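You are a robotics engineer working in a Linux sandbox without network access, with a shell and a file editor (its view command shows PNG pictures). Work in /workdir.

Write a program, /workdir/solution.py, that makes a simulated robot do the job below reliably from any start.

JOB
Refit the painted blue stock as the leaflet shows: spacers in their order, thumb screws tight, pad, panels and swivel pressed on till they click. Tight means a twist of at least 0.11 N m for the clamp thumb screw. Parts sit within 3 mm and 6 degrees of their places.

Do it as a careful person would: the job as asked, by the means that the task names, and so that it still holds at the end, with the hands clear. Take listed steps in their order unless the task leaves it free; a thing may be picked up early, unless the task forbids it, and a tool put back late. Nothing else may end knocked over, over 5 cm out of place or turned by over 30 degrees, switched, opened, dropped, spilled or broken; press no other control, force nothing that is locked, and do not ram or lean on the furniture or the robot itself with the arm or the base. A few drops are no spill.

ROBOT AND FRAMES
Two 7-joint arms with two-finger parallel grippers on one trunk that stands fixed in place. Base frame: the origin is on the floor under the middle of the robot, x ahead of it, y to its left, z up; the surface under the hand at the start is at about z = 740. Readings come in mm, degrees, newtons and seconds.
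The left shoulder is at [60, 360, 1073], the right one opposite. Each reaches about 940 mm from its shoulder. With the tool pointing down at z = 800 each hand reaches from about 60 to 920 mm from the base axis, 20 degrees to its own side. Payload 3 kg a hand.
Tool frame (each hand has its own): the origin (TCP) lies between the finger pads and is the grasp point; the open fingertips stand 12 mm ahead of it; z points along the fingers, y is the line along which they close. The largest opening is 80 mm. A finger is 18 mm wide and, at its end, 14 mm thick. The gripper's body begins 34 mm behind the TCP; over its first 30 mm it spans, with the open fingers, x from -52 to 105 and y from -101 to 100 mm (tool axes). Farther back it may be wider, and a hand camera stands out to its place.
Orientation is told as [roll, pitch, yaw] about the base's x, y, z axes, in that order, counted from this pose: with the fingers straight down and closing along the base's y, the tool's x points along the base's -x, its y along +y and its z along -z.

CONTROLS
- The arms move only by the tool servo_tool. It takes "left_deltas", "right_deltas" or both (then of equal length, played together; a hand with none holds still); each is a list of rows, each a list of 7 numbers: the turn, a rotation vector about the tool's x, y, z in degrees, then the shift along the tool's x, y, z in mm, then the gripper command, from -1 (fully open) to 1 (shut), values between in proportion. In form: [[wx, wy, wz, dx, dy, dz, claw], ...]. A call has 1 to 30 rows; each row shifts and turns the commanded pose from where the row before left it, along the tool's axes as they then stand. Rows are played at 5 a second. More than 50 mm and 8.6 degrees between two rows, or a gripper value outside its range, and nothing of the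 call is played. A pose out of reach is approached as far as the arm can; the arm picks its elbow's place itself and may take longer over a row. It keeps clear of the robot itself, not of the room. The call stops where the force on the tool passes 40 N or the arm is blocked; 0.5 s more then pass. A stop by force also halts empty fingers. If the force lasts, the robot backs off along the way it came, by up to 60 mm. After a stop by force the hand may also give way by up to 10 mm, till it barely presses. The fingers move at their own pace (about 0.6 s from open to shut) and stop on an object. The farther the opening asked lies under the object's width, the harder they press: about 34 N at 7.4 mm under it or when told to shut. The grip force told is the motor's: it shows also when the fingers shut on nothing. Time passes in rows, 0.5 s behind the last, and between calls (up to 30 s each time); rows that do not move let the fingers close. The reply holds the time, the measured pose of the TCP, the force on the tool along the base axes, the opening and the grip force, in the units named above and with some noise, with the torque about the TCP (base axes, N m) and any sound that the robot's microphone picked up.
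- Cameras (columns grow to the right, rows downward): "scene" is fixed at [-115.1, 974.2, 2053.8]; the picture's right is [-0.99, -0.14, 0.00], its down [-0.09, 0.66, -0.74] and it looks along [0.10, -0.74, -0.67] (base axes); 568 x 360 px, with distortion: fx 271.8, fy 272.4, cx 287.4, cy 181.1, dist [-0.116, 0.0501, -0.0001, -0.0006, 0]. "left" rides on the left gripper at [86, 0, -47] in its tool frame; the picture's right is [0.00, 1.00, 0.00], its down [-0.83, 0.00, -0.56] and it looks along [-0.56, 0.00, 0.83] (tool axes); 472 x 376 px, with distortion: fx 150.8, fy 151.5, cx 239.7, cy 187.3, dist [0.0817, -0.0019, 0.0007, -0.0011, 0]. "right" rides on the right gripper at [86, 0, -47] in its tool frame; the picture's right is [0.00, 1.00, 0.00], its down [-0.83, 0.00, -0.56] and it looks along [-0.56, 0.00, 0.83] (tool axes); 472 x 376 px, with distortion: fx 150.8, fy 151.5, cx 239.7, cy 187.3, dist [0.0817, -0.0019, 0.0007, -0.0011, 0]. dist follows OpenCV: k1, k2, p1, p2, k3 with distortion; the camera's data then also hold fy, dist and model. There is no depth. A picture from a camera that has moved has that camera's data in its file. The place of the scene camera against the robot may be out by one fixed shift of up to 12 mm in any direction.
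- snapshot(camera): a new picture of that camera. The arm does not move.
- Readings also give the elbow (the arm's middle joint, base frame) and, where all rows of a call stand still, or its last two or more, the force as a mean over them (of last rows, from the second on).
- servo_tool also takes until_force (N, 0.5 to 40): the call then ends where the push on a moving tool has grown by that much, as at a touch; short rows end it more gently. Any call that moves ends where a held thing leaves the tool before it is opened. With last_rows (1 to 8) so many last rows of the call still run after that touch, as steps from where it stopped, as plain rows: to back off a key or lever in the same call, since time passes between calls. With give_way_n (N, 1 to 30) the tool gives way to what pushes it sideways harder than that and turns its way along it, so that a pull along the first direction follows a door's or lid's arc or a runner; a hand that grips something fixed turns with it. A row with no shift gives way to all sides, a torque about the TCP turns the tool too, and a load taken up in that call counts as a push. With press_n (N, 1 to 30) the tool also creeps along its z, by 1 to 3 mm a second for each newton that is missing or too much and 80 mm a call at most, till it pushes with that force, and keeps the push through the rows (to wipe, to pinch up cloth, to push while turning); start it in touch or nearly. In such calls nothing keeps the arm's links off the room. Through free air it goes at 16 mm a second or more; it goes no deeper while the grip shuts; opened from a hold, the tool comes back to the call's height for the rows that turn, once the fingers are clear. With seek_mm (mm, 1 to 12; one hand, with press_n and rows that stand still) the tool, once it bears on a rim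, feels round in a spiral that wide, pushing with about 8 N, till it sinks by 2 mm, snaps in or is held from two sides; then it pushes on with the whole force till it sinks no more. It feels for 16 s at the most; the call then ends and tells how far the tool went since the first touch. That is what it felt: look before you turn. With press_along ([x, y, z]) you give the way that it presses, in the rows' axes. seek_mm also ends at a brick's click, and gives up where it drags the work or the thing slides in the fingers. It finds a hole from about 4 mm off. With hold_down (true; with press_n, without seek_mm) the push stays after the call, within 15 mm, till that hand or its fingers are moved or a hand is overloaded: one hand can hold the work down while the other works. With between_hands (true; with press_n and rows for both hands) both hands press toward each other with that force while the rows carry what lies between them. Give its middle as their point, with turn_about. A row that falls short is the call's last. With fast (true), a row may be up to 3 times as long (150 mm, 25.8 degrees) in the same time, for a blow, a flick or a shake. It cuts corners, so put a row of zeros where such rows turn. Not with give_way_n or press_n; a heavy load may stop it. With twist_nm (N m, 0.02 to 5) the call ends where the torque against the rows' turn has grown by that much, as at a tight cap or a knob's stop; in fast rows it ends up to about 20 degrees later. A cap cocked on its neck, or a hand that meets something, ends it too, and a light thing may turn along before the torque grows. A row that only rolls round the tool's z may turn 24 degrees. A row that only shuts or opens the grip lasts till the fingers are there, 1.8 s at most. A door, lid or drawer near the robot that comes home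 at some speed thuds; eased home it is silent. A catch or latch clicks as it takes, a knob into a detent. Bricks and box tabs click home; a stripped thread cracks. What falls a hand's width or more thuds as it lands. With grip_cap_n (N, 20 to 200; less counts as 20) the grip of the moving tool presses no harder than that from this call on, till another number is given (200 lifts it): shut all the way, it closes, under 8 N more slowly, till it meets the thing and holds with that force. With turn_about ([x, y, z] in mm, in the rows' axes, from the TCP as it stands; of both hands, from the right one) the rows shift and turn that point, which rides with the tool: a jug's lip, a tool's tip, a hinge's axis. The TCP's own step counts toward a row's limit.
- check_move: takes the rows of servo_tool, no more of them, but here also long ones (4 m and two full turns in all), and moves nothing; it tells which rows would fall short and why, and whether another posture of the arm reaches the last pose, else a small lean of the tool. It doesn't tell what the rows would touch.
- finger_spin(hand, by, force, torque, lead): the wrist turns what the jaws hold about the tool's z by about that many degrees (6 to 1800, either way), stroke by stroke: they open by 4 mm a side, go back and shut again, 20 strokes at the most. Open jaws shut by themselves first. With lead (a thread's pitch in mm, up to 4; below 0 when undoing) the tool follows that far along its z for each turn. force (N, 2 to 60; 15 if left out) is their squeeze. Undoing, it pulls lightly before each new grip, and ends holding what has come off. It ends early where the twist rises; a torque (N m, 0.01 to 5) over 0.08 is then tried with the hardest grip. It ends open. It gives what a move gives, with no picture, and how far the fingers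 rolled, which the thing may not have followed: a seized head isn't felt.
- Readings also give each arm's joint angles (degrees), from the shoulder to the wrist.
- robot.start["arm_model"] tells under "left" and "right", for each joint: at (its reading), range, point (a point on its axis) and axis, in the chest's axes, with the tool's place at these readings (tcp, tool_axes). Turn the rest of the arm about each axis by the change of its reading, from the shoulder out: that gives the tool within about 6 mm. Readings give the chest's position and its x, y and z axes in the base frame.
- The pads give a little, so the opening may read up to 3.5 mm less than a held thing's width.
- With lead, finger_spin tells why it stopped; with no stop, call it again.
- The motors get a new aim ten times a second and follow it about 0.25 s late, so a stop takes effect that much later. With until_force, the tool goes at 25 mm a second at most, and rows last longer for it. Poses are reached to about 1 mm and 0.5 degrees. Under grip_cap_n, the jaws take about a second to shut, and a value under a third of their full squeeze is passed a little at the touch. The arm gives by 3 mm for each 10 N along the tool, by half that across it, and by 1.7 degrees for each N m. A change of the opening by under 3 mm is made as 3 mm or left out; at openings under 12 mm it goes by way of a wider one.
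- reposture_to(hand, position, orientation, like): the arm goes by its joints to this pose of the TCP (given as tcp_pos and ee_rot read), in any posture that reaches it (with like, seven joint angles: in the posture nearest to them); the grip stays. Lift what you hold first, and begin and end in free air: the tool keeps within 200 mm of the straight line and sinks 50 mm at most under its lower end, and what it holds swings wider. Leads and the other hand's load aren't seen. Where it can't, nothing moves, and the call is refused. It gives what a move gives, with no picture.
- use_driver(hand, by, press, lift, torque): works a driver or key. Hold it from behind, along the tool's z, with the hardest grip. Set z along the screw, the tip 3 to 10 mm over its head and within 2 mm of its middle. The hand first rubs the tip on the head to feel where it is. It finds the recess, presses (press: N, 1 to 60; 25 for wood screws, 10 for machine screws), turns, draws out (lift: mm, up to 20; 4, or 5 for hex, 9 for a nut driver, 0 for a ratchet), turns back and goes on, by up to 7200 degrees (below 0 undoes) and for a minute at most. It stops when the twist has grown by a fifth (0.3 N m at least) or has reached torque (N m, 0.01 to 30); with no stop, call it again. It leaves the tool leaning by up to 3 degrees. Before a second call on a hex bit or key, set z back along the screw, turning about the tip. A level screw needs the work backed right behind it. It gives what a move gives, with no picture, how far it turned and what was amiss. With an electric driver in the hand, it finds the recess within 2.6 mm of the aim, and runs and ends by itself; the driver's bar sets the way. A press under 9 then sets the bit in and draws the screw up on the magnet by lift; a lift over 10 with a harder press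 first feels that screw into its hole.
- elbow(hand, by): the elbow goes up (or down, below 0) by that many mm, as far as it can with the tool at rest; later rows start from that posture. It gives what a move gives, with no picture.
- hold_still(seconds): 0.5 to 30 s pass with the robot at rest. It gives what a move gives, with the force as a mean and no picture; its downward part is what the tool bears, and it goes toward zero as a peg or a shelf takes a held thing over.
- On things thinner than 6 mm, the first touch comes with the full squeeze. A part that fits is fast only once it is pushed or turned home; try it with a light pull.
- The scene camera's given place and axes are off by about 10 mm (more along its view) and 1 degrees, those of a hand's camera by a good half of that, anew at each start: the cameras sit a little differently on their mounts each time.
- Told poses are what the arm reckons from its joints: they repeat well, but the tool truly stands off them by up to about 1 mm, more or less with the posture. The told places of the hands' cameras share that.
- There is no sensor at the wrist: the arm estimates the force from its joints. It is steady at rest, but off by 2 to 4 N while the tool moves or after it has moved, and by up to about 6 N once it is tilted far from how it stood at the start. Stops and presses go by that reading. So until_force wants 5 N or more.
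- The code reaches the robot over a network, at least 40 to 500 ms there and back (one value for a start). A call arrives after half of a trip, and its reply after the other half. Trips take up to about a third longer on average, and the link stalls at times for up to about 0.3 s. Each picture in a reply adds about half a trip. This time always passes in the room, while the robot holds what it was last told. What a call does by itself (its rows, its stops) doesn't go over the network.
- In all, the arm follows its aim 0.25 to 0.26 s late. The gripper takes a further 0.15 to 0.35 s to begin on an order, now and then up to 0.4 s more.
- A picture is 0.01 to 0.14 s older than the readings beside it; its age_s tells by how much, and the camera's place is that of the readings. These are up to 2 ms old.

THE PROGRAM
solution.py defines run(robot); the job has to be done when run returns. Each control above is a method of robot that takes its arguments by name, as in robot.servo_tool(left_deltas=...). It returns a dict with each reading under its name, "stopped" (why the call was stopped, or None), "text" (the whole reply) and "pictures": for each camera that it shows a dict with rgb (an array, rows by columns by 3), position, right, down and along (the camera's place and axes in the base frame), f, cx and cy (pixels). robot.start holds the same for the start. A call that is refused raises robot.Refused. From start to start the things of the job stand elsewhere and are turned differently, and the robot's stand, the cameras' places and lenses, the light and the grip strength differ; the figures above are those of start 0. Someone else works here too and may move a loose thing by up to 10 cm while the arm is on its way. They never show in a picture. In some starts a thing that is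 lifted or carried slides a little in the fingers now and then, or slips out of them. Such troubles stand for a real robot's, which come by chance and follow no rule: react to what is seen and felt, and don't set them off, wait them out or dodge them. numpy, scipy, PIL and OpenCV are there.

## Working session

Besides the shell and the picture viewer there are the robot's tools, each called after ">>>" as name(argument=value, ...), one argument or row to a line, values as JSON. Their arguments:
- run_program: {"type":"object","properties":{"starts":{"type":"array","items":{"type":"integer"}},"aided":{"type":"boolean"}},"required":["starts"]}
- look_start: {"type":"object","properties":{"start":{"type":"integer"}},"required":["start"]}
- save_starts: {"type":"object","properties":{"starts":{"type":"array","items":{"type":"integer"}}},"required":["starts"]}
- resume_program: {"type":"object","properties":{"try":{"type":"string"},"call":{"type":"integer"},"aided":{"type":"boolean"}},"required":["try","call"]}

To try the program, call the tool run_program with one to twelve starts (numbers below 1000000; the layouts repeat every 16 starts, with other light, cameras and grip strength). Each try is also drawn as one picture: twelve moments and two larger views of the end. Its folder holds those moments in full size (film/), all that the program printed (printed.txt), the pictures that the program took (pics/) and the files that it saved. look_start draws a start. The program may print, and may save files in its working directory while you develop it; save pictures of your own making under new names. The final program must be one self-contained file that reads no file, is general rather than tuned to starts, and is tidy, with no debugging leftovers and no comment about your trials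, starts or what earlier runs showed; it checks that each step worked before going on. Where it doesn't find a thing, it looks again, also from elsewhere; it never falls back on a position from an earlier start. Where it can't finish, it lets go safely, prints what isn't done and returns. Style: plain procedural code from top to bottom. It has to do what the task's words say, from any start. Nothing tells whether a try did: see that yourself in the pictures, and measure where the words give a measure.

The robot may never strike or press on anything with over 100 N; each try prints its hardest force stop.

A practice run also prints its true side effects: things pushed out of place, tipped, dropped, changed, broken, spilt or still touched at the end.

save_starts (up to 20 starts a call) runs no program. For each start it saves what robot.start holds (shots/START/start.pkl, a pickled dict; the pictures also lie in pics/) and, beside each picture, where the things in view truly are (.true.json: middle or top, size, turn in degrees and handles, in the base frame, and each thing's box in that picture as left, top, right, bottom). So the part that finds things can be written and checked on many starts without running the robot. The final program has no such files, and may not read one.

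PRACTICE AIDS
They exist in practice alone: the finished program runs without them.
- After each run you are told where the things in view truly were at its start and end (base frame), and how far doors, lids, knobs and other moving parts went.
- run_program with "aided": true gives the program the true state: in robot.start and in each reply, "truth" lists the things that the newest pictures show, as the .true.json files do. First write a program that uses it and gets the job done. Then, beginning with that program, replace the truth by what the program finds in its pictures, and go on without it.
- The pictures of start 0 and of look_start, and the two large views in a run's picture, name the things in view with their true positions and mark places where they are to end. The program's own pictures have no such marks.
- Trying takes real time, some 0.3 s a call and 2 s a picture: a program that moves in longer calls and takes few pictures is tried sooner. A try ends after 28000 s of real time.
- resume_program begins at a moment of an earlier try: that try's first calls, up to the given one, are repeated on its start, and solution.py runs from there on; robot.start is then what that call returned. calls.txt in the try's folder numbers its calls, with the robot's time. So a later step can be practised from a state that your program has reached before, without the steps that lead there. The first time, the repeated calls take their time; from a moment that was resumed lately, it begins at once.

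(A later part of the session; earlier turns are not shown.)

```bash
cd /workdir; cat src/f_plan*
```

```text
# ---------------------------------------------------------------- keeping clear

CELL = 2.0
LOOSE_TOP = 791.0
WRIST_RANGE = (-195.0, 100.0)
ELBOW_UP = [-20.0, -17.0, 0.0, 149.0, 0.0, 48.0, -20.0]
REACH, STEEPEST, UPPER_ARM, FOREARM = 808.0, 54.0, 326.6, 392.8
BUTT_ZONE = box((-200, 125), (-268, -160), (BOARD,))
COMB_ZONE = box((-240, -40), (-150, 0), (BOARD,))


def enter(heights, piece):
    """Raises a height map to the top of a convex piece given in the bench frame."""
    hull = cv2.convexHull(((piece[:, :2] - CORNER) / CELL).astype(np.float32))
    layer = cv2.fillConvexPoly(np.zeros_like(heights), np.round(hull * 8).astype(np.int32), piece[:, 2].max(), shift=3)
    np.maximum(heights, layer, out=heights)


def height_map(*left_out):
    heights = np.full((EXTENT[::-1] / CELL).astype(int), TABLE, np.float32)
    fixed = [(dict(pieces=[WORK_BOARD, *FIXTURES, *NEIGHBOUR]), S["bench"]), (dict(pieces=LEAFLET), S["leaflet"])]
    for shape, pose in fixed + standing(*left_out):
        for piece in shape["pieces"]:
            enter(heights, on_bench(at(pose, piece)))
    return heights


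def widened(heights, margin):
    size = 2 * round(margin / CELL) + 1
    return cv2.dilate(heights, cv2.getStructuringElement(cv2.MORPH_ELLIPSE, (size, size)))


def margin_maps(*left_out):
    """Height maps from roomy to tight, each with the cost of needing it."""
    heights = height_map(*left_out)
    return [(widened(heights, 8), 0.0), (widened(heights, 4), 3.0), (widened(heights, 2), 7.0), (heights, 14.0)]


def under(heights, pose, points):
    """The map's values under points that ride on a pose, and the points' own heights."""
    local = at(chain(inverse(S["bench"]), pose), points)
    cells = np.clip(np.round((local[:, :2] - CORNER) / CELL), 0, EXTENT / CELL - 1).astype(int)
    return heights[cells[:, 1], cells[:, 0]], local[:, 2]


def clearance(heights, pose, points):
    below, own = under(heights, pose, points)
    return (own - below).min()


def from_shoulder(hand, pose):
    return at(pose, vec(0, 0, -215)) - vec(60, 360 * SIDE[hand], 1073)


def wrist_angle(hand, pose, yaw):
    """Rough reading of the last joint for a pose whose yaw is counted without wrapping."""
    return SIDE[hand] * (yaw - heading(from_shoulder(hand, pose)))


def unwrapped_yaw(hand, pose, near=np.mean(WRIST_RANGE)):
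    yaw = lean_and_yaw(pose[1])[1]
    return min((yaw - 360, yaw, yaw + 360), key=lambda y: abs(wrist_angle(hand, pose, y) - near))


def wrist_bend(hand, pose):
    """Reading of the sixth joint with the arm in the plane of the tool's z, and the wrist's distance from the shoulder."""
    flange = from_shoulder(hand, pose)
    along = flange @ pose[1][:, 2] + 8
    across = math.sqrt(max(flange @ flange - (along - 8) ** 2, 0)) - 88
    span = math.hypot(along, across)
    corner = math.acos(np.clip((FOREARM ** 2 + span ** 2 - UPPER_ARM ** 2) / (2 * FOREARM * span), -1, 1))
    return math.degrees(math.atan2(across, along) - corner) - 12.1, span


def strain(hand, pose):
    """Cost of a tool pose for the arm: infinite where it is likely out of reach."""
    lean = math.degrees(math.acos(np.clip(-pose[1][2, 2], -1, 1)))
    reach = np.linalg.norm(from_shoulder(hand, pose))
    bend, span = wrist_bend(hand, pose)
    if lean > STEEPEST or reach > REACH or bend < -26 or span < 225:
        return math.inf
    wrist = wrist_angle(hand, pose, unwrapped_yaw(hand, pose))
    spare = min(wrist - WRIST_RANGE[0], WRIST_RANGE[1] - wrist)
    if spare < 0:
        return math.inf
    return lean / 12 + max(0, reach - 760) / 10 + max(0, 60 - spare) / 15 + max(0, -bend) / 6


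def awkwardness(maps, hand, pose, points):
    """Cost of a tool pose among the things on the bench: infinite where the hand does not fit."""
    cost = strain(hand, pose)
    if cost == math.inf or clearance(maps[-1][0], pose, points) < 0.7:
        return math.inf
    cost += 12 * sum(np.linalg.norm(pose[0] - p) < 10 and np.abs(np.diag(R.T @ pose[1])).min() > 0.97 for p, R in S["failures"])
    return cost + next(extra for heights, extra in maps if clearance(heights, pose, points) >= 0.7)


def route(hand, start, yaw, end):
    """Poses from start, whose unwrapped yaw is given, to end, with the wrist turning its free way."""
    turned = unwrapped_yaw(hand, end) - yaw
    leans = lean_and_yaw(start[1])[0], lean_and_yaw(end[1])[0]
    count = max(1, math.ceil(abs(turned) / 40))
    return [(start[0] + share * (end[0] - start[0]),
             upright(yaw + share * turned, *(leans[0] + share * (leans[1] - leans[0]))[:2]))
            for share in np.arange(count + 1) / count]


def present_yaw(hand):
    return unwrapped_yaw(hand, S["command"][hand], S["reply"][hand + "_joint angles"][6])


def free_height(hand, poses, jaws):
    """Height of the TCP at which the hand and its load pass over everything along these poses."""
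    heights = np.maximum(widened(height_map(), 14), LOOSE_TOP)
    points = hand_points(jaws, S["jaws"][hand])
    if hand in S["held"]:
        name, held = S["held"][hand][:2]
        points = np.vstack([points, at(held, PARTS[name]["hull"])])
    between = list(poses)
    for a, b in zip(poses, poses[1:]):
        count = math.ceil(np.linalg.norm(b[0] - a[0]) / 20) + 3
        between += [(a[0] + (b[0] - a[0]) * i / count, turn(angle_of(b[1] @ a[1].T) * i / count) @ a[1]) for i in range(count)]
    return max(pose[0][2] + 12 - clearance(heights, pose, points) for pose in between)


def raised(pose, height):
    return vec(*pose[0][:2], max(pose[0][2], height)), pose[1]


def reachable(hand, poses):
    """Asks the robot whether the arm can visit these poses in turn, coming from above."""
    path, yaw = [S["command"][hand]], present_yaw(hand)
    for pose in poses:
        path += route(hand, raised(path[-1], 860), yaw, raised(pose, 860)) + [pose]
        yaw = unwrapped_yaw(hand, pose)
    rows = [r for a, b in zip(path, path[1:]) for r in rows_between(hand, a, b, 300.0, 60.0)]
    return S["robot"].check_move(**{hand + "_deltas": rows[:30]})["text"].startswith("every row")


def travel(hand, p, R, jaws=None):
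    """Goes through the free air over the bench to a pose, or to the lowest safe place above it."""
    end = (np.asarray(p, float), R)
    jaws = S["jaws"][hand] if jaws is None else jaws
    pace = 25.0 if hand in S["held"] else 45.0
    across = route(hand, S["command"][hand], present_yaw(hand), end)
    height = free_height(hand, across, jaws)
    across, end = [raised(pose, height) for pose in across], raised(end, free_height(hand, [end], jaws))
    stopped = across[0][0][2] > tool(hand)[0][2] + 2 and move(hand, across[0][0], S["command"][hand][1], step=pace)
    stopped = stopped or move(hand, across[-1][0], R, jaws, pace, via=across[1:-1])
    if not stopped and np.linalg.norm(tool(hand)[0] - end[0]) > 2:
        stopped = move(hand, *end, step=pace)
    if stopped:
        check_grip(hand)
        raise Trouble("the %s arm was stopped on its way" % hand)
    if np.linalg.norm(tool(hand)[0] - end[0]) > 4 or np.linalg.norm(angle_of(R.T @ tool(hand)[1])) > 3:
        raise Trouble("the %s arm does not reach" % hand)


def lower(hand, p, R, jaws=None):
    """Travels to above a pose and sinks to it, ready to stop at a touch."""
    travel(hand, p, R, jaws)
    if settle(hand, p, R, guard=9, step=5):
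        raise Trouble("the %s hand met something on its way down" % hand)


def twist(hand):
    """How far the upper arm is turned round. It wanders over many moves, and brings the elbow near the trunk."""
    return abs(S["reply"][hand + "_joint angles"][2])


def park(hand):
    """Takes a hand to its own side, with the elbow up. An arm that is too wound up for that goes by its joints."""
    place = [450.0, 500.0 * SIDE[hand], 1000.0]
    if np.linalg.norm(tool(hand)[0] - place) > 10:
        with contextlib.suppress(Trouble):
            travel(hand, place, upright())
    if np.linalg.norm(tool(hand)[0] - place) > 10:
        take_pose_as_aim(hand)
        shift(hand, max(0.0, 980 - tool(hand)[0][2]) * Z, step=20)
    elif twist(hand) < 15:
        return
    with contextlib.suppress(S["robot"].Refused):
        call("reposture_to", hand=hand, position=place, orientation=[0.0, 0.0, 0.0], like=ELBOW_UP)
    take_pose_as_aim(hand)
    if np.linalg.norm(tool(hand)[0] - place) > 10:
        raise Trouble("the %s arm does not get out of the way" % hand)


def take_over(hand):
    """Gives one hand the bench to itself."""
    park(other(hand))
    if twist(hand) > 70:
        park(hand)


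# ---------------------------------------------------------------- choosing grips

def twins(name, pose):
    """The poses in which a symmetric part looks the same."""
    return [pose] + [(pose[0], pose[1] @ spin) for spin in PARTS[name]["spins"]]


def grasps(name):
    """Ways to hold a part: the tool's pose in the part's axes, the hand's points, a cost, and whether it suits the seat."""
    shape = PARTS[name]
    if "grasps" not in shape:
        shape["grasps"] = []
        screw = shape["kind"] == "screw"
        cants = (0, -7, 7, -14, 14) if shape["kind"] == "panel" else (0,)
        angles = np.arange(-180, 180, 7.5) if screw else np.arange(-45, 46, 7.5)
        spares = (19, 12) if shape["kind"] in ("plate", "cheek") else (14, 8)
        for (across, centre, width, cost), spare in itertools.product(shape["grips"], spares):
            points, by_faces = hand_points(width + spare, width), across[2] > 0.5
            down, backs = (np.cross(across, Y), (19.5,)) if by_faces else (-Z, (-2, 0, 2, 4, 6))
            for side, angle, cant, back in itertools.product((1, -1), angles, cants, backs):
                y = side * across
                z = turn(-angle * y) @ down
                R = np.c_[np.cross(y, z), y, z] @ turn(cant * X)
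                pose = (centre - back * R[:, 2], R)
                shallow = back + width / 2 * math.sin(math.radians(abs(cant)))
                risk = 0 if screw else abs(angle) / 6 + 3 * max(0, shallow - 4)
                if (screw or shallow <= 6) and at(inverse(pose), shape["points"])[:, 2].min() > -31:
                    shape["grasps"].append(dict(
                        pose=pose, width=width, jaws=width + spare, points=points, cant=cant,
                        cost=cost + abs(back) + abs(cant) / 2 + risk + 1.5 * (spares[0] - spare),
                        final=shape["angles"][0] <= angle <= shape["angles"][1] and abs(cant) < 10 and not by_faces))
    return shape["grasps"]


def ranked(maps, hand, pose, choices, extra=lambda grasp: 0.0):
    """The grasps that can be taken on a part in this pose, as (cost, grasp), the cheapest first."""
    costs = []
    for grasp in choices:
        tool_pose = chain(pose, grasp["pose"])
        if abs(tool_pose[1][2, 1]) < 0.5 and tool_pose[1][2, 2] < -0.5:
            cost = grasp["cost"] + awkwardness(maps, hand, tool_pose, grasp["points"])
            costs.append((cost + extra(grasp) if cost < math.inf else cost, grasp))
    return sorted((entry for entry in costs if entry[0] < math.inf), key=lambda entry: entry[0])


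def deliveries(maps, hand, name, grip_pose, points):
    """For a part held thus, the tool poses that put it into its seat, as (cost, pose), the cheapest first."""
    costs = []
    for p, R in twins(name, seat(name)):
        tool_pose = chain((p, R), grip_pose)
        letting_go = tool_pose[0] + S["stock"][1] @ PARTS[name]["clear"], tool_pose[1]
        costs.append((awkwardness(maps, hand, letting_go, points), tool_pose))
    return sorted((entry for entry in costs if entry[0] < math.inf), key=lambda entry: entry[0])


def final_grasps(maps, hand, name):
    """The grasps with which a part can be put into its seat, each with the best tool pose there."""
    found = [(grasp, deliveries(maps, hand, name, grasp["pose"], grasp["points"])) for grasp in grasps(name) if grasp["final"]]
    return [dict(grasp, cost=grasp["cost"] + ways[0][0], delivery=ways[0][1]) for grasp, ways in found if ways]


def direct_grasp(hand, name):
    maps, pose = margin_maps(name), S["poses"][name]
    for cost, grasp in ranked(maps, hand, pose, final_grasps(maps, hand, name))[:12]:
        if reachable(hand, [chain(pose, grasp["pose"]), grasp["delivery"]]):
            return grasp
    return None


def free_floor(heights, name):
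    """For each cell, how far it is from anything but bare board outside the zones where the hands have yet to work."""
    taken = heights.copy()
    for zone in zones_to_keep(name):
        enter(taken, zone + Z)
    return cv2.distanceTransform((taken == BOARD).astype(np.uint8), cv2.DIST_L2, 3) * CELL


def zones_to_keep(name):
    butt = [BUTT_ZONE] if "recoil pad" not in S["done"] else []
    return butt + ([COMB_ZONE] if name != "cheek rest" and SCREWS[1] not in S["done"] else [])


def relocation(hand, name, away):
    """A grasp and a free place on the board from which the part can be taken straight to its seat."""
    shape, pose = PARTS[name], S["poses"][name]
    maps = margin_maps(name)
    first = [dict(grasp, cost=cost) for cost, grasp in ranked(maps, hand, pose, grasps(name))[:60]]
    second, floor = final_grasps(margin_maps(*loose()), hand, name), free_floor(maps[-1][0], name)
    rest = shape.get("rest", np.eye(3))
    height = BOARD - (shape["points"] @ rest.T)[:, 2].min()
    places = []
    for x, y, yaw in itertools.product(range(-180, 100, 20), range(-480, 350, 25), range(0, 360, 45)):
        place = bench(vec(x, y, height), turn(yaw * Z) @ rest)
        distance = np.linalg.norm(place[0] - pose[0])
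        may_roll_off = shape["kind"] == "screw" and from_the_edge(place[0]) < 30
        if distance >= away and not may_roll_off and under(floor, place, shape["hull"])[0].min() > 8:
            places.append(((distance + np.linalg.norm(place[0] - seat(name)[0])) / 80, place))
    plans = []
    for cost, place in sorted(places, key=lambda entry: entry[0])[:300 if first else 0]:
        onward = ranked(maps, hand, place, second)
        for there, grasp in ranked(maps, hand, place, first)[:1] if onward else ():
            plans.append((cost + there + onward[0][0], grasp, place))
        if len(plans) >= 40:
            break
    for _, grasp, place in sorted(plans, key=lambda plan: plan[0])[:12]:
        if reachable(hand, [chain(pose, grasp["pose"]), chain(place, grasp["pose"])]):
            return grasp, place
    return None


def on_its_lugs(name, pose):
    """The pose that a panel which has tipped onto a long edge has once it is level again; else the pose itself."""
    p, R = pose
    foot = p - 8 * R[:, 2]
    tipped = name == "carbon panel" and abs(R[2, 0]) > 0.25 and foot[2] < floor_under(foot) + 3
    return (vec(foot[0], foot[1], floor_under(foot) + 8), turn(heading(R[:, 0]) * Z)) if tipped else pose


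def cramped(maps, name, pose):
    return clearance(maps[2][0], pose, PARTS[name]["points"]) < -3


def cheapest_stroke(hand, plans):
    """Of (cost, tool pose, shift, the part's pose afterwards), the cheapest that the arm can do, without its cost."""
    for _, pose, by, after in sorted((plan for plan in plans if plan[0] < math.inf), key=lambda plan: plan[0])[:12]:
        if reachable(hand, [pose, (pose[0] + by, pose[1])]):
            return pose, by, after
    return None


def levelling_stroke(hand, name):
    """A slanting stroke of the shut fingertips that presses a tipped panel's raised edge down."""
    maps, normal = margin_maps(name), S["poses"][name][1][:, 2]
    level = on_its_lugs(name, S["poses"][name])
    if normal @ level[1][:, 2] > 0.99 or cramped(maps, name, level) or not ranked(maps, hand, level, grasps(name)):
        return None
    uphill = -unit(normal * vec(1, 1, 0))
    end, by = level[0] + 6 * uphill + 20.2 * Z, 18 * uphill - 10 * Z
    turns = [upright(heading(uphill) + yaw) for yaw in range(0, 360, 90)]
    return cheapest_stroke(hand, [(awkwardness(maps, hand, (end, R), hand_points(0)), (end - by, R), by, level) for R in turns])


def free_run(heights, name, way):
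    """The lengths, in steps of 10 mm, by which a part can slide along a way without running into anything."""
    (p, R), hull, lengths = S["poses"][name], PARTS[name]["hull"], []
    allowed = np.maximum(*under(heights, (p, R), hull)) + 1
    for length in range(10, 260, 10):
        x, y, _ = on_bench(p + length * way)
        if (under(heights, (p + length * way, R), hull)[0] > allowed).any() or min(x - TABLE_FRONT, y - TABLE_END) < 40:
            break
        lengths.append(length)
    return lengths


def pushing_stroke(hand, name):
    """A level stroke of the shut fingertips that pushes a part to where the fingers can get at it, or further still."""
    def prospect(by):
        after = on_its_lugs(name, (p + by, R))
        onward = ranked(maps[:2], hand, after, grasps(name)[::3])
        return onward[0][0] / 4 + 20 * cramped(maps, name, after) if onward else math.inf

    (p, R), maps, plans = S["poses"][name], margin_maps(name), []
    lenient = cv2.erode(maps[-1][0], np.ones((3, 3), np.uint8))
    for angle in range(0, 360, 15):
        way = S["bench"][1] @ turn(angle * Z) @ X
        lengths = free_run(lenient, name, way)
        enough = next((length for length in lengths[:2] + lengths[2::3] if prospect(length * way) < math.inf), None)
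        if enough is None:
            continue
        oblique = abs(math.sin(math.radians(2 * (heading(way) - heading(R[:, 0]))))) * (name not in SCREWS)
        costs = {length: prospect(length * way) + 35 * oblique + enough / 15 - (length - enough) / 5
                 for length in lengths if -30 < length - enough <= 30}
        for cost, pose, run in pushers(maps, hand, at((p, R), PARTS[name]["pieces"][0]), way, max(costs) + 10):
            more, length = min(((costs[length], length) for length in costs if length < run), default=(math.inf, 0))
            plans.append((cost + more, pose, (length + 10) * way, (p + length * way, R)))
    return cheapest_stroke(hand, plans)


def pushers(maps, hand, body, way, most):
    """Tool poses with the shut fingertips low behind a body, as (cost, pose, how far they can go along a way)."""
    points, middle, found = hand_points(0), body.mean(0), []
    along = (body - middle) @ way
    behind, rear = middle + (along.min() - 5) * way, body[along < along.min() + 2]
    highest = min(max(middle[2], rear[:, 2].mean() - 3), body[:, 2].max() - 4)
    for yaw, skew, roll, pitch in itertools.product(range(0, 360, 90), (0, 14, -14), (0, 12, -12), (0, 7, 11, -7, -16)):
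        R = upright(heading(way) + yaw + skew, roll, pitch)
        tips = points[points[:, 2] > 14.5 - np.ptp(body[:, 2])] @ R.T
        for aside in (0, 6, -6):
            p = behind + aside * np.cross(way, Z) - (tips @ way).max() * way - 10 * R[:, 2]
            p[2] = highest - tips[:, 2].min()
            rooms = (clearance(maps[-1][0], (p + length * way, R), points) - 1.5 for length in range(0, most + 1, 10))
            rooms = list(itertools.takewhile(lambda room: room > 0, rooms))
            if len(rooms) > 2:
                low, run = p - min(rooms) * Z, 10 * (len(rooms) - 1)
                cost = max(awkwardness(maps, hand, (low + share * run * way, R), points) for share in (0, 0.5, 1))
                found.append((cost + abs(aside) / 2 + abs(skew) / 3, (low, R), run))
    return found
```

```bash
cd /workdir; cat src/g_look* src/h_handle*
```

```text
# ---------------------------------------------------------------- looking

STOCK_SIGHTS = ((0, 0, 0, 210), (60, 0, 0, 210), (0, 0, -25, 200), (0, -25, 0, 170), (-60, 0, 15, 190),
                (-120, 0, 0, 210), (-180, 0, -45, 210))
STATIONS = {"left": ((-130, 80, 15), (20, 130, 0), (20, 330, 0), (-130, 310, 15)),
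            "right": ((-130, -140, 15), (20, -300, 0), (-130, -400, 15))}
STATION_SHIFTS = ((0, 0, 0), (-30, 60, -35), (25, -60, -35))
CLOSE_PLACES = ((-15, 55, 125), (-70, 0, 125), (-15, -55, 125))
BIG_FIRST = ("cheek rest", "recoil pad", *SPACERS, "carbon panel", "rubber panel", *SCREWS, "swivel")


def camera_pose(hand, place, R):
    """Tool pose with the camera at this place, or as much higher as is safe."""
    pose = (place - R @ CAMERA, R)
    return raised(pose, free_height(hand, [pose], 80))


def look(hand, pose):
    """A list with the picture from this tool pose; it is empty where the arm does not reach."""
    if strain(hand, pose) == math.inf or not reachable(hand, [pose]):
        return []
    travel(hand, *pose, 80)
    shift(hand, 0.0, rest=1)
    return [snap(hand)]


def close_views(hand, centre):
    """Pictures of a point from three sides, with the hand turned the way that lets it come nearest."""
    def cost(poses):
        return sum(min(strain(hand, pose), 60) + (pose[0][2] - centre[2]) / 4 for pose in poses)

    choices = [[camera_pose(hand, centre + turn(yaw * Z) @ place, upright(yaw, 0, pitch)) for place in CLOSE_PLACES]
               for yaw, pitch in ((0, 0), (0, -12), (50, 0), (-50, 0), (95, 0), (-95, 0))]
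    poses = min(choices, key=cost)
    nearest_first = sorted((poses, poses[::-1]), key=lambda order: np.linalg.norm(order[0][0] - tool(hand)[0]))[0]
    views = [view for pose in nearest_first for view in look(hand, pose)]
    if len(views) < 2:
        raise Trouble("the %s hand cannot get a close look" % hand)
    return views


def place_bench(stock):
    S["stock"] = stock
    S["bench"] = stock[0] * vec(1, 1, 0), turn(heading(stock[1][:, 0]) * Z)
    S["leaflet"], S["leaflet score"] = bench(vec(125, -50, 0)), 0.3


def find_stock():
    start = S["robot"].start["pictures"]
    views = [view_of(start[hand], hand, tool=tool(hand), jaws=opening(hand)) for hand in HANDS if hand in start]
    for hand, y in (("left", 150), ("right", -150), ("left", 350), ("right", -350), (None, None)):
        pose, score = spot_stock(views)
        if score > 0.5:
            return place_bench(pose)
        if hand:
            move(other(hand), vec(450, -500 * SIDE[hand], 1100), upright())
            move(hand, vec(520, y, 1100), upright(), rest=1)
            views = [snap(hand)]
    raise Trouble("the stock is nowhere to be seen")


def calibrate(hand):
    """Finds how the hand's camera sits on its mount, and the stock with it, from all round the stock."""
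    take_over(hand)
    for attempt in range(3):
        target = at(S["stock"], vec(0, -52 + (40 - 15 * attempt) * SIDE[hand], 19))
        turns = [(upright(SIDE[hand] * yaw, SIDE[hand] * roll, pitch), far) for yaw, roll, pitch, far in STOCK_SIGHTS]
        views = [view for R, far in turns for view in look(hand, camera_pose(hand, target - far * R @ SIGHT, R))]
        S["mount"][hand], S["white"][hand] = np.zeros(6), board_colour(views)
        rough = spot_stock(views[:1])[0] or S["stock"]
        pose, support = fit(STOCK, rough, views, [covered(view) for view in views], vec(5, 5, 2, 0.5, 0.5, 2),
                            (10, 8, 6, 4, 2.5, 1.5, 1.5, 1.5), mount_play=5)
        if support > 0.6:
            return place_bench(pose)
    raise Trouble("the %s camera could not be checked against the stock" % hand)


def loose():
    return [name for name in BIG_FIRST if name in S["poses"] and name not in S["done"]]


def shows(view, name):
    """Whether a picture shows most of a part's place from well above."""
    pose = S["poses"][name]
    sight = eye(view)[0] - pose[0]
    uv = project(view, at(pose, PARTS[name]["pieces"][0]))
    return np.linalg.norm(sight) < 1.5 * sight[2] and np.mean(sample(masks_for(name, pose, [view])[0], uv, 1) == 0) > 0.6


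def forget_missing(views, names):
    """Forgets the places of parts that these pictures show to be gone. Returns whether there were any."""
    gone = []
    for name in names:
        pose, near = S["poses"][name], [view for view in views if shows(view, name)]
        if near and name != "swivel" and not on_stock(name, pose):
            share = agreement(PARTS[name], pose, near, masks_for(name, pose, near))
            if share is not None and share < 0.08:
                gone.append(name)
    for name in gone:
        del S["poses"][name]
    return bool(gone)


def survey():
    """Looks over the whole bench for the leaflet and for the parts that are not where they were."""
    views, aside = [], STATION_SHIFTS[S["surveys"] % len(STATION_SHIFTS)]
    S["surveys"] += 1
    S["stale"] = False
    for hand in sorted(HANDS, key=lambda hand: abs(tool(hand)[0][1])):
        take_over(hand)
        for x, y, pitch in STATIONS[hand]:
            views += look(hand, camera_pose(hand, bench(vec(x, y, 985) + aside)[0], upright(0, 0, pitch)))
    leaflet, score = spot_leaflet(views)
    if score > S["leaflet score"]:
        S["leaflet"], S["leaflet score"] = leaflet, score
    forget_missing(views, loose())
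    for name in BIG_FIRST:
        if name not in S["poses"]:
            pose, score = recognise(name, views)
            if score > GOOD / 2:
                S["poses"][name] = pose


def refit_stock(views):
    """Updates the stock's pose; the parts on it ride along."""
    masks = [covered(view, standing()[1:]) for view in views]
    pose, support = fit(STOCK, S["stock"], views, masks, vec(3, 3, 1, 0.3, 0.3, 2), (7, 5, 3, 2, 1.5, 1.5))
    if support < 0.5:
        raise Trouble("the stock is not where it was")
    for name, part in S["poses"].items():
        if on_stock(name, part):
            S["poses"][name] = chain(pose, chain(inverse(S["stock"]), part))
    S["stock"] = pose


def look_at_seat(hand, name):
    views = close_views(hand, at(S["stock"], vec(0, np.clip(PARTS[name]["seat"][1], -150, 60), 25)))
    refit_stock(views)
    return views


def measure(name, views):
    """Refines a part's pose from close pictures. Returns whether it was there."""
    known = S["poses"][name]
    guesses = [known]
    if not on_stock(name, known) and PARTS[name]["kind"] in ("screw", "panel", "cheek"):
        level = turn((heading(known[1][:, 0]) if PARTS[name]["kind"] != "screw" else 0) * Z)
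        slides = (0, -14, 14, -28, 28) if name == "cheek rest" else (0,)
        guesses += [(known[0] + slide * level[:, 1], level @ tilt) for tilt in resting_turns(name)[1] for slide in slides]
    pose, score = best_fit(name, guesses, views)
    if score < 2 * GOOD and len(guesses) > 1:
        pose, score = max((pose, score), recognise(name, views), key=lambda result: result[1])
    if score < GOOD:
        del S["poses"][name]
        return False
    if PARTS[name]["kind"] == "screw" and abs(pose[1][2, 2]) < 0.9:
        across = unit(np.cross(pose[1][:, 2], Z))
        pose = pose[0], np.c_[np.cross(across, pose[1][:, 2]), across, pose[1][:, 2]]
    S["poses"][name] = pose
    return True


def locate(hand, name):
    """Measures a part from close by, following it where it lies a little way off."""
    for _ in range(3):
        expected = S["poses"][name][0]
        try:
            views = close_views(hand, expected)
        except Trouble:
            del S["poses"][name]
            raise
        if not measure(name, views):
            pose, score = recognise(name, views)
            if score < GOOD / 2:
                break
            S["poses"][name] = pose
        elif np.linalg.norm(S["poses"][name][0] - expected) < 25:
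            return
    S["poses"].pop(name, None)
    raise Trouble("the %s is not where it was" % name)


def look_in_hand(hand):
    """Refines the pose of the held part between the fingers, where it may have slid."""
    check_grip(hand)
    name, held = S["held"][hand][:2]
    if PARTS[name]["kind"] == "plate":
        return
    view = snap(hand)
    view.update(told=chain(inverse(view["tool"]), view["told"]), tool=(np.zeros(3), np.eye(3)))
    roll = 5 if PARTS[name]["kind"] == "panel" else 0.7
    fits = [fit(PARTS[name], (held[0] + slide * Z, held[1]), [view], [covered(view)], vec(0.6, 0.5, 2.5, roll, 2.5, 1),
                (4, 2.5, 1.5, 1.5)) for slide in (0, 3.5, 7)]
    pose, support = max(fits, key=lambda result: result[1] - 0.01 * np.linalg.norm(result[0][0] - held[0]))
    if support > 0.35:
        S["held"][hand][1] = pose


# ---------------------------------------------------------------- handling parts

def hand_for(name):
    """The hand that reaches both the part and its seat the more easily."""
    if PARTS[name]["kind"] == "plate":
        return "right"
    places = [(S["poses"][name][0] + 20 * Z, DOWN), (seat(name)[0] + 20 * Z, DOWN)]
    return min(HANDS, key=lambda hand: max(np.linalg.norm(from_shoulder(hand, place)) for place in places)
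               - 60 * (hand == ("right" if name == "cheek rest" else "left")))


def approach(hand, name, p, R, jaws):
    """Lowers the fingers beside a loose part, after a last look whether it is still there.

    The pose counts as a failure until the caller strikes it off.
    """
    S["failures"].append((p, R))
    travel(hand, p, R, jaws)
    if forget_missing([snap(hand)], [name]):
        raise Trouble("the %s has been moved" % name)
    settle(hand, p, R, guard=9, step=5)
    if np.linalg.norm(tool(hand)[0] - p) > 2.5:
        raise Trouble("the fingers did not get down beside the %s" % name)


def pick(hand, name, grasp):
    approach(hand, name, *chain(S["poses"][name], grasp["pose"]), grasp["jaws"])
    width = grip(hand, 0)
    if abs(width - grasp["width"]) > 3.5:
        grip(hand, grasp["jaws"])
        raise Trouble("the %s was not gripped well" % name)
    S["failures"].pop()
    S["held"][hand] = [name, inverse(grasp["pose"]), width, S["poses"].pop(name)]
    if shift(hand, 12 * Z, step=4):
        check_grip(hand)
        raise Trouble("the %s did not come up" % name)


def holding_pose(hand, pose):
    """Where the tool has to be for the held part to be in this pose."""
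    return chain(pose, inverse(S["held"][hand][1]))


def let_go(hand, spread=12.0, aside=0 * Z):
    name, held, width = S["held"].pop(hand)[:3]
    S["poses"][name] = chain(tool(hand), held)
    S["jaws"][hand] = width + spread
    shift(hand, 0.0, rest=4)
    if aside.any():
        shift(hand, aside)
    shift(hand, 25 * Z, step=8)


def touch_down(hand, pose):
    """Brings the held part down until it bears on what it is to lie on in this pose."""
    travel(hand, *holding_pose(hand, pose))
    look_in_hand(hand)
    p, R = holding_pose(hand, pose)
    if settle(hand, p + 15 * Z, R, guard=9, step=5):
        check_grip(hand)
        raise Trouble("something is in the way of the %s" % S["held"][hand][0])
    feel(hand, -21 * Z)
    check_grip(hand)


def rearrange(hand, name, away=0.0):
    """Carries a part to a free place from which it can go straight to its seat, or else nudges it so that it can
    be gripped. Returns whether either could be done."""
    stroke = levelling_stroke(hand, name)
    plan = None if stroke else relocation(hand, name, away)
    if plan:
        carry(hand, name, *plan)
        return True
    stroke = stroke or pushing_stroke(hand, name)
    if stroke:
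        nudge(hand, name, *stroke)
    return bool(stroke)


def nudge(hand, name, start, by, after):
    approach(hand, name, *start, 0)
    S["failures"].pop()
    short = np.linalg.norm(by) - feel(hand, by, 7, 4)
    S["poses"][name] = after[0] - short * unit(by) * vec(1, 1, 0), after[1]
    shift(hand, -4 * unit(by) if by[2] == 0 else 4 * Z, step=2)
    shift(hand, 30 * Z, step=10)


def set_aside(name, away=0.0):
    hand = hand_for(name)
    take_over(hand)
    locate(hand, name)
    if not rearrange(hand, name, away):
        raise Trouble("there is no way to move the %s" % name)


def carry(hand, name, grasp, place):
    pick(hand, name, grasp)
    touch_down(hand, place)
    let_go(hand)


def clear_zones(name):
    """Moves other parts, the small ones first, out of the zones where the hands have yet to work."""
    for stray in loose()[::-1] * 3:
        pose = S["poses"][stray]
        points = on_bench(at(pose, PARTS[stray]["hull"]))[:, :2]
        inside = [((points > zone.min(0)[:2]) & (points < zone.max(0)[:2])).all(1).any() for zone in zones_to_keep(stray)]
        if stray != name and not on_stock(stray, pose) and any(inside):
            set_aside(stray)


def fetch(hand, name):
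    """Takes up a part in a grip that suits its seat; where there is none, it or its neighbour is moved first."""
    for _ in range(8):
        locate(hand, name)
        grasp = direct_grasp(hand, name)
        if grasp:
            return pick(hand, name, grasp)
        if not rearrange(hand, name):
            strays = [(np.linalg.norm(S["poses"][stray][0] - S["poses"][name][0]), stray)
                      for stray in loose() if stray != name and "home" not in PARTS[stray]]
            distance, stray = min(strays, default=(math.inf, None))
            if distance > 140:
                break
            set_aside(stray, 120.0)
            take_over(hand)
    raise Trouble("the %s cannot be gripped for its seat" % name)


def withdraw():
    """After a mishap: lays back what is still held and takes the hands up."""
    for hand in HANDS:
        take_pose_as_aim(hand)
        if hand in S["held"] and abs(opening(hand) - S["held"][hand][2]) > 3:
            name, held, _, origin = S["held"].pop(hand)
            p, R = chain(tool(hand), held)
            S["poses"][name] = origin if np.linalg.norm((p - origin[0])[:2]) < 30 else (vec(p[0], p[1], origin[0][2]), R)
        if hand in S["held"]:
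            try:
                touch_down(hand, S["held"][hand][3])
            except Trouble:
                feel(hand, -70 * Z, step=3)
            let_go(hand)
        shift(hand, max(0.0, 865 - tool(hand)[0][2]) * Z, step=10)
```

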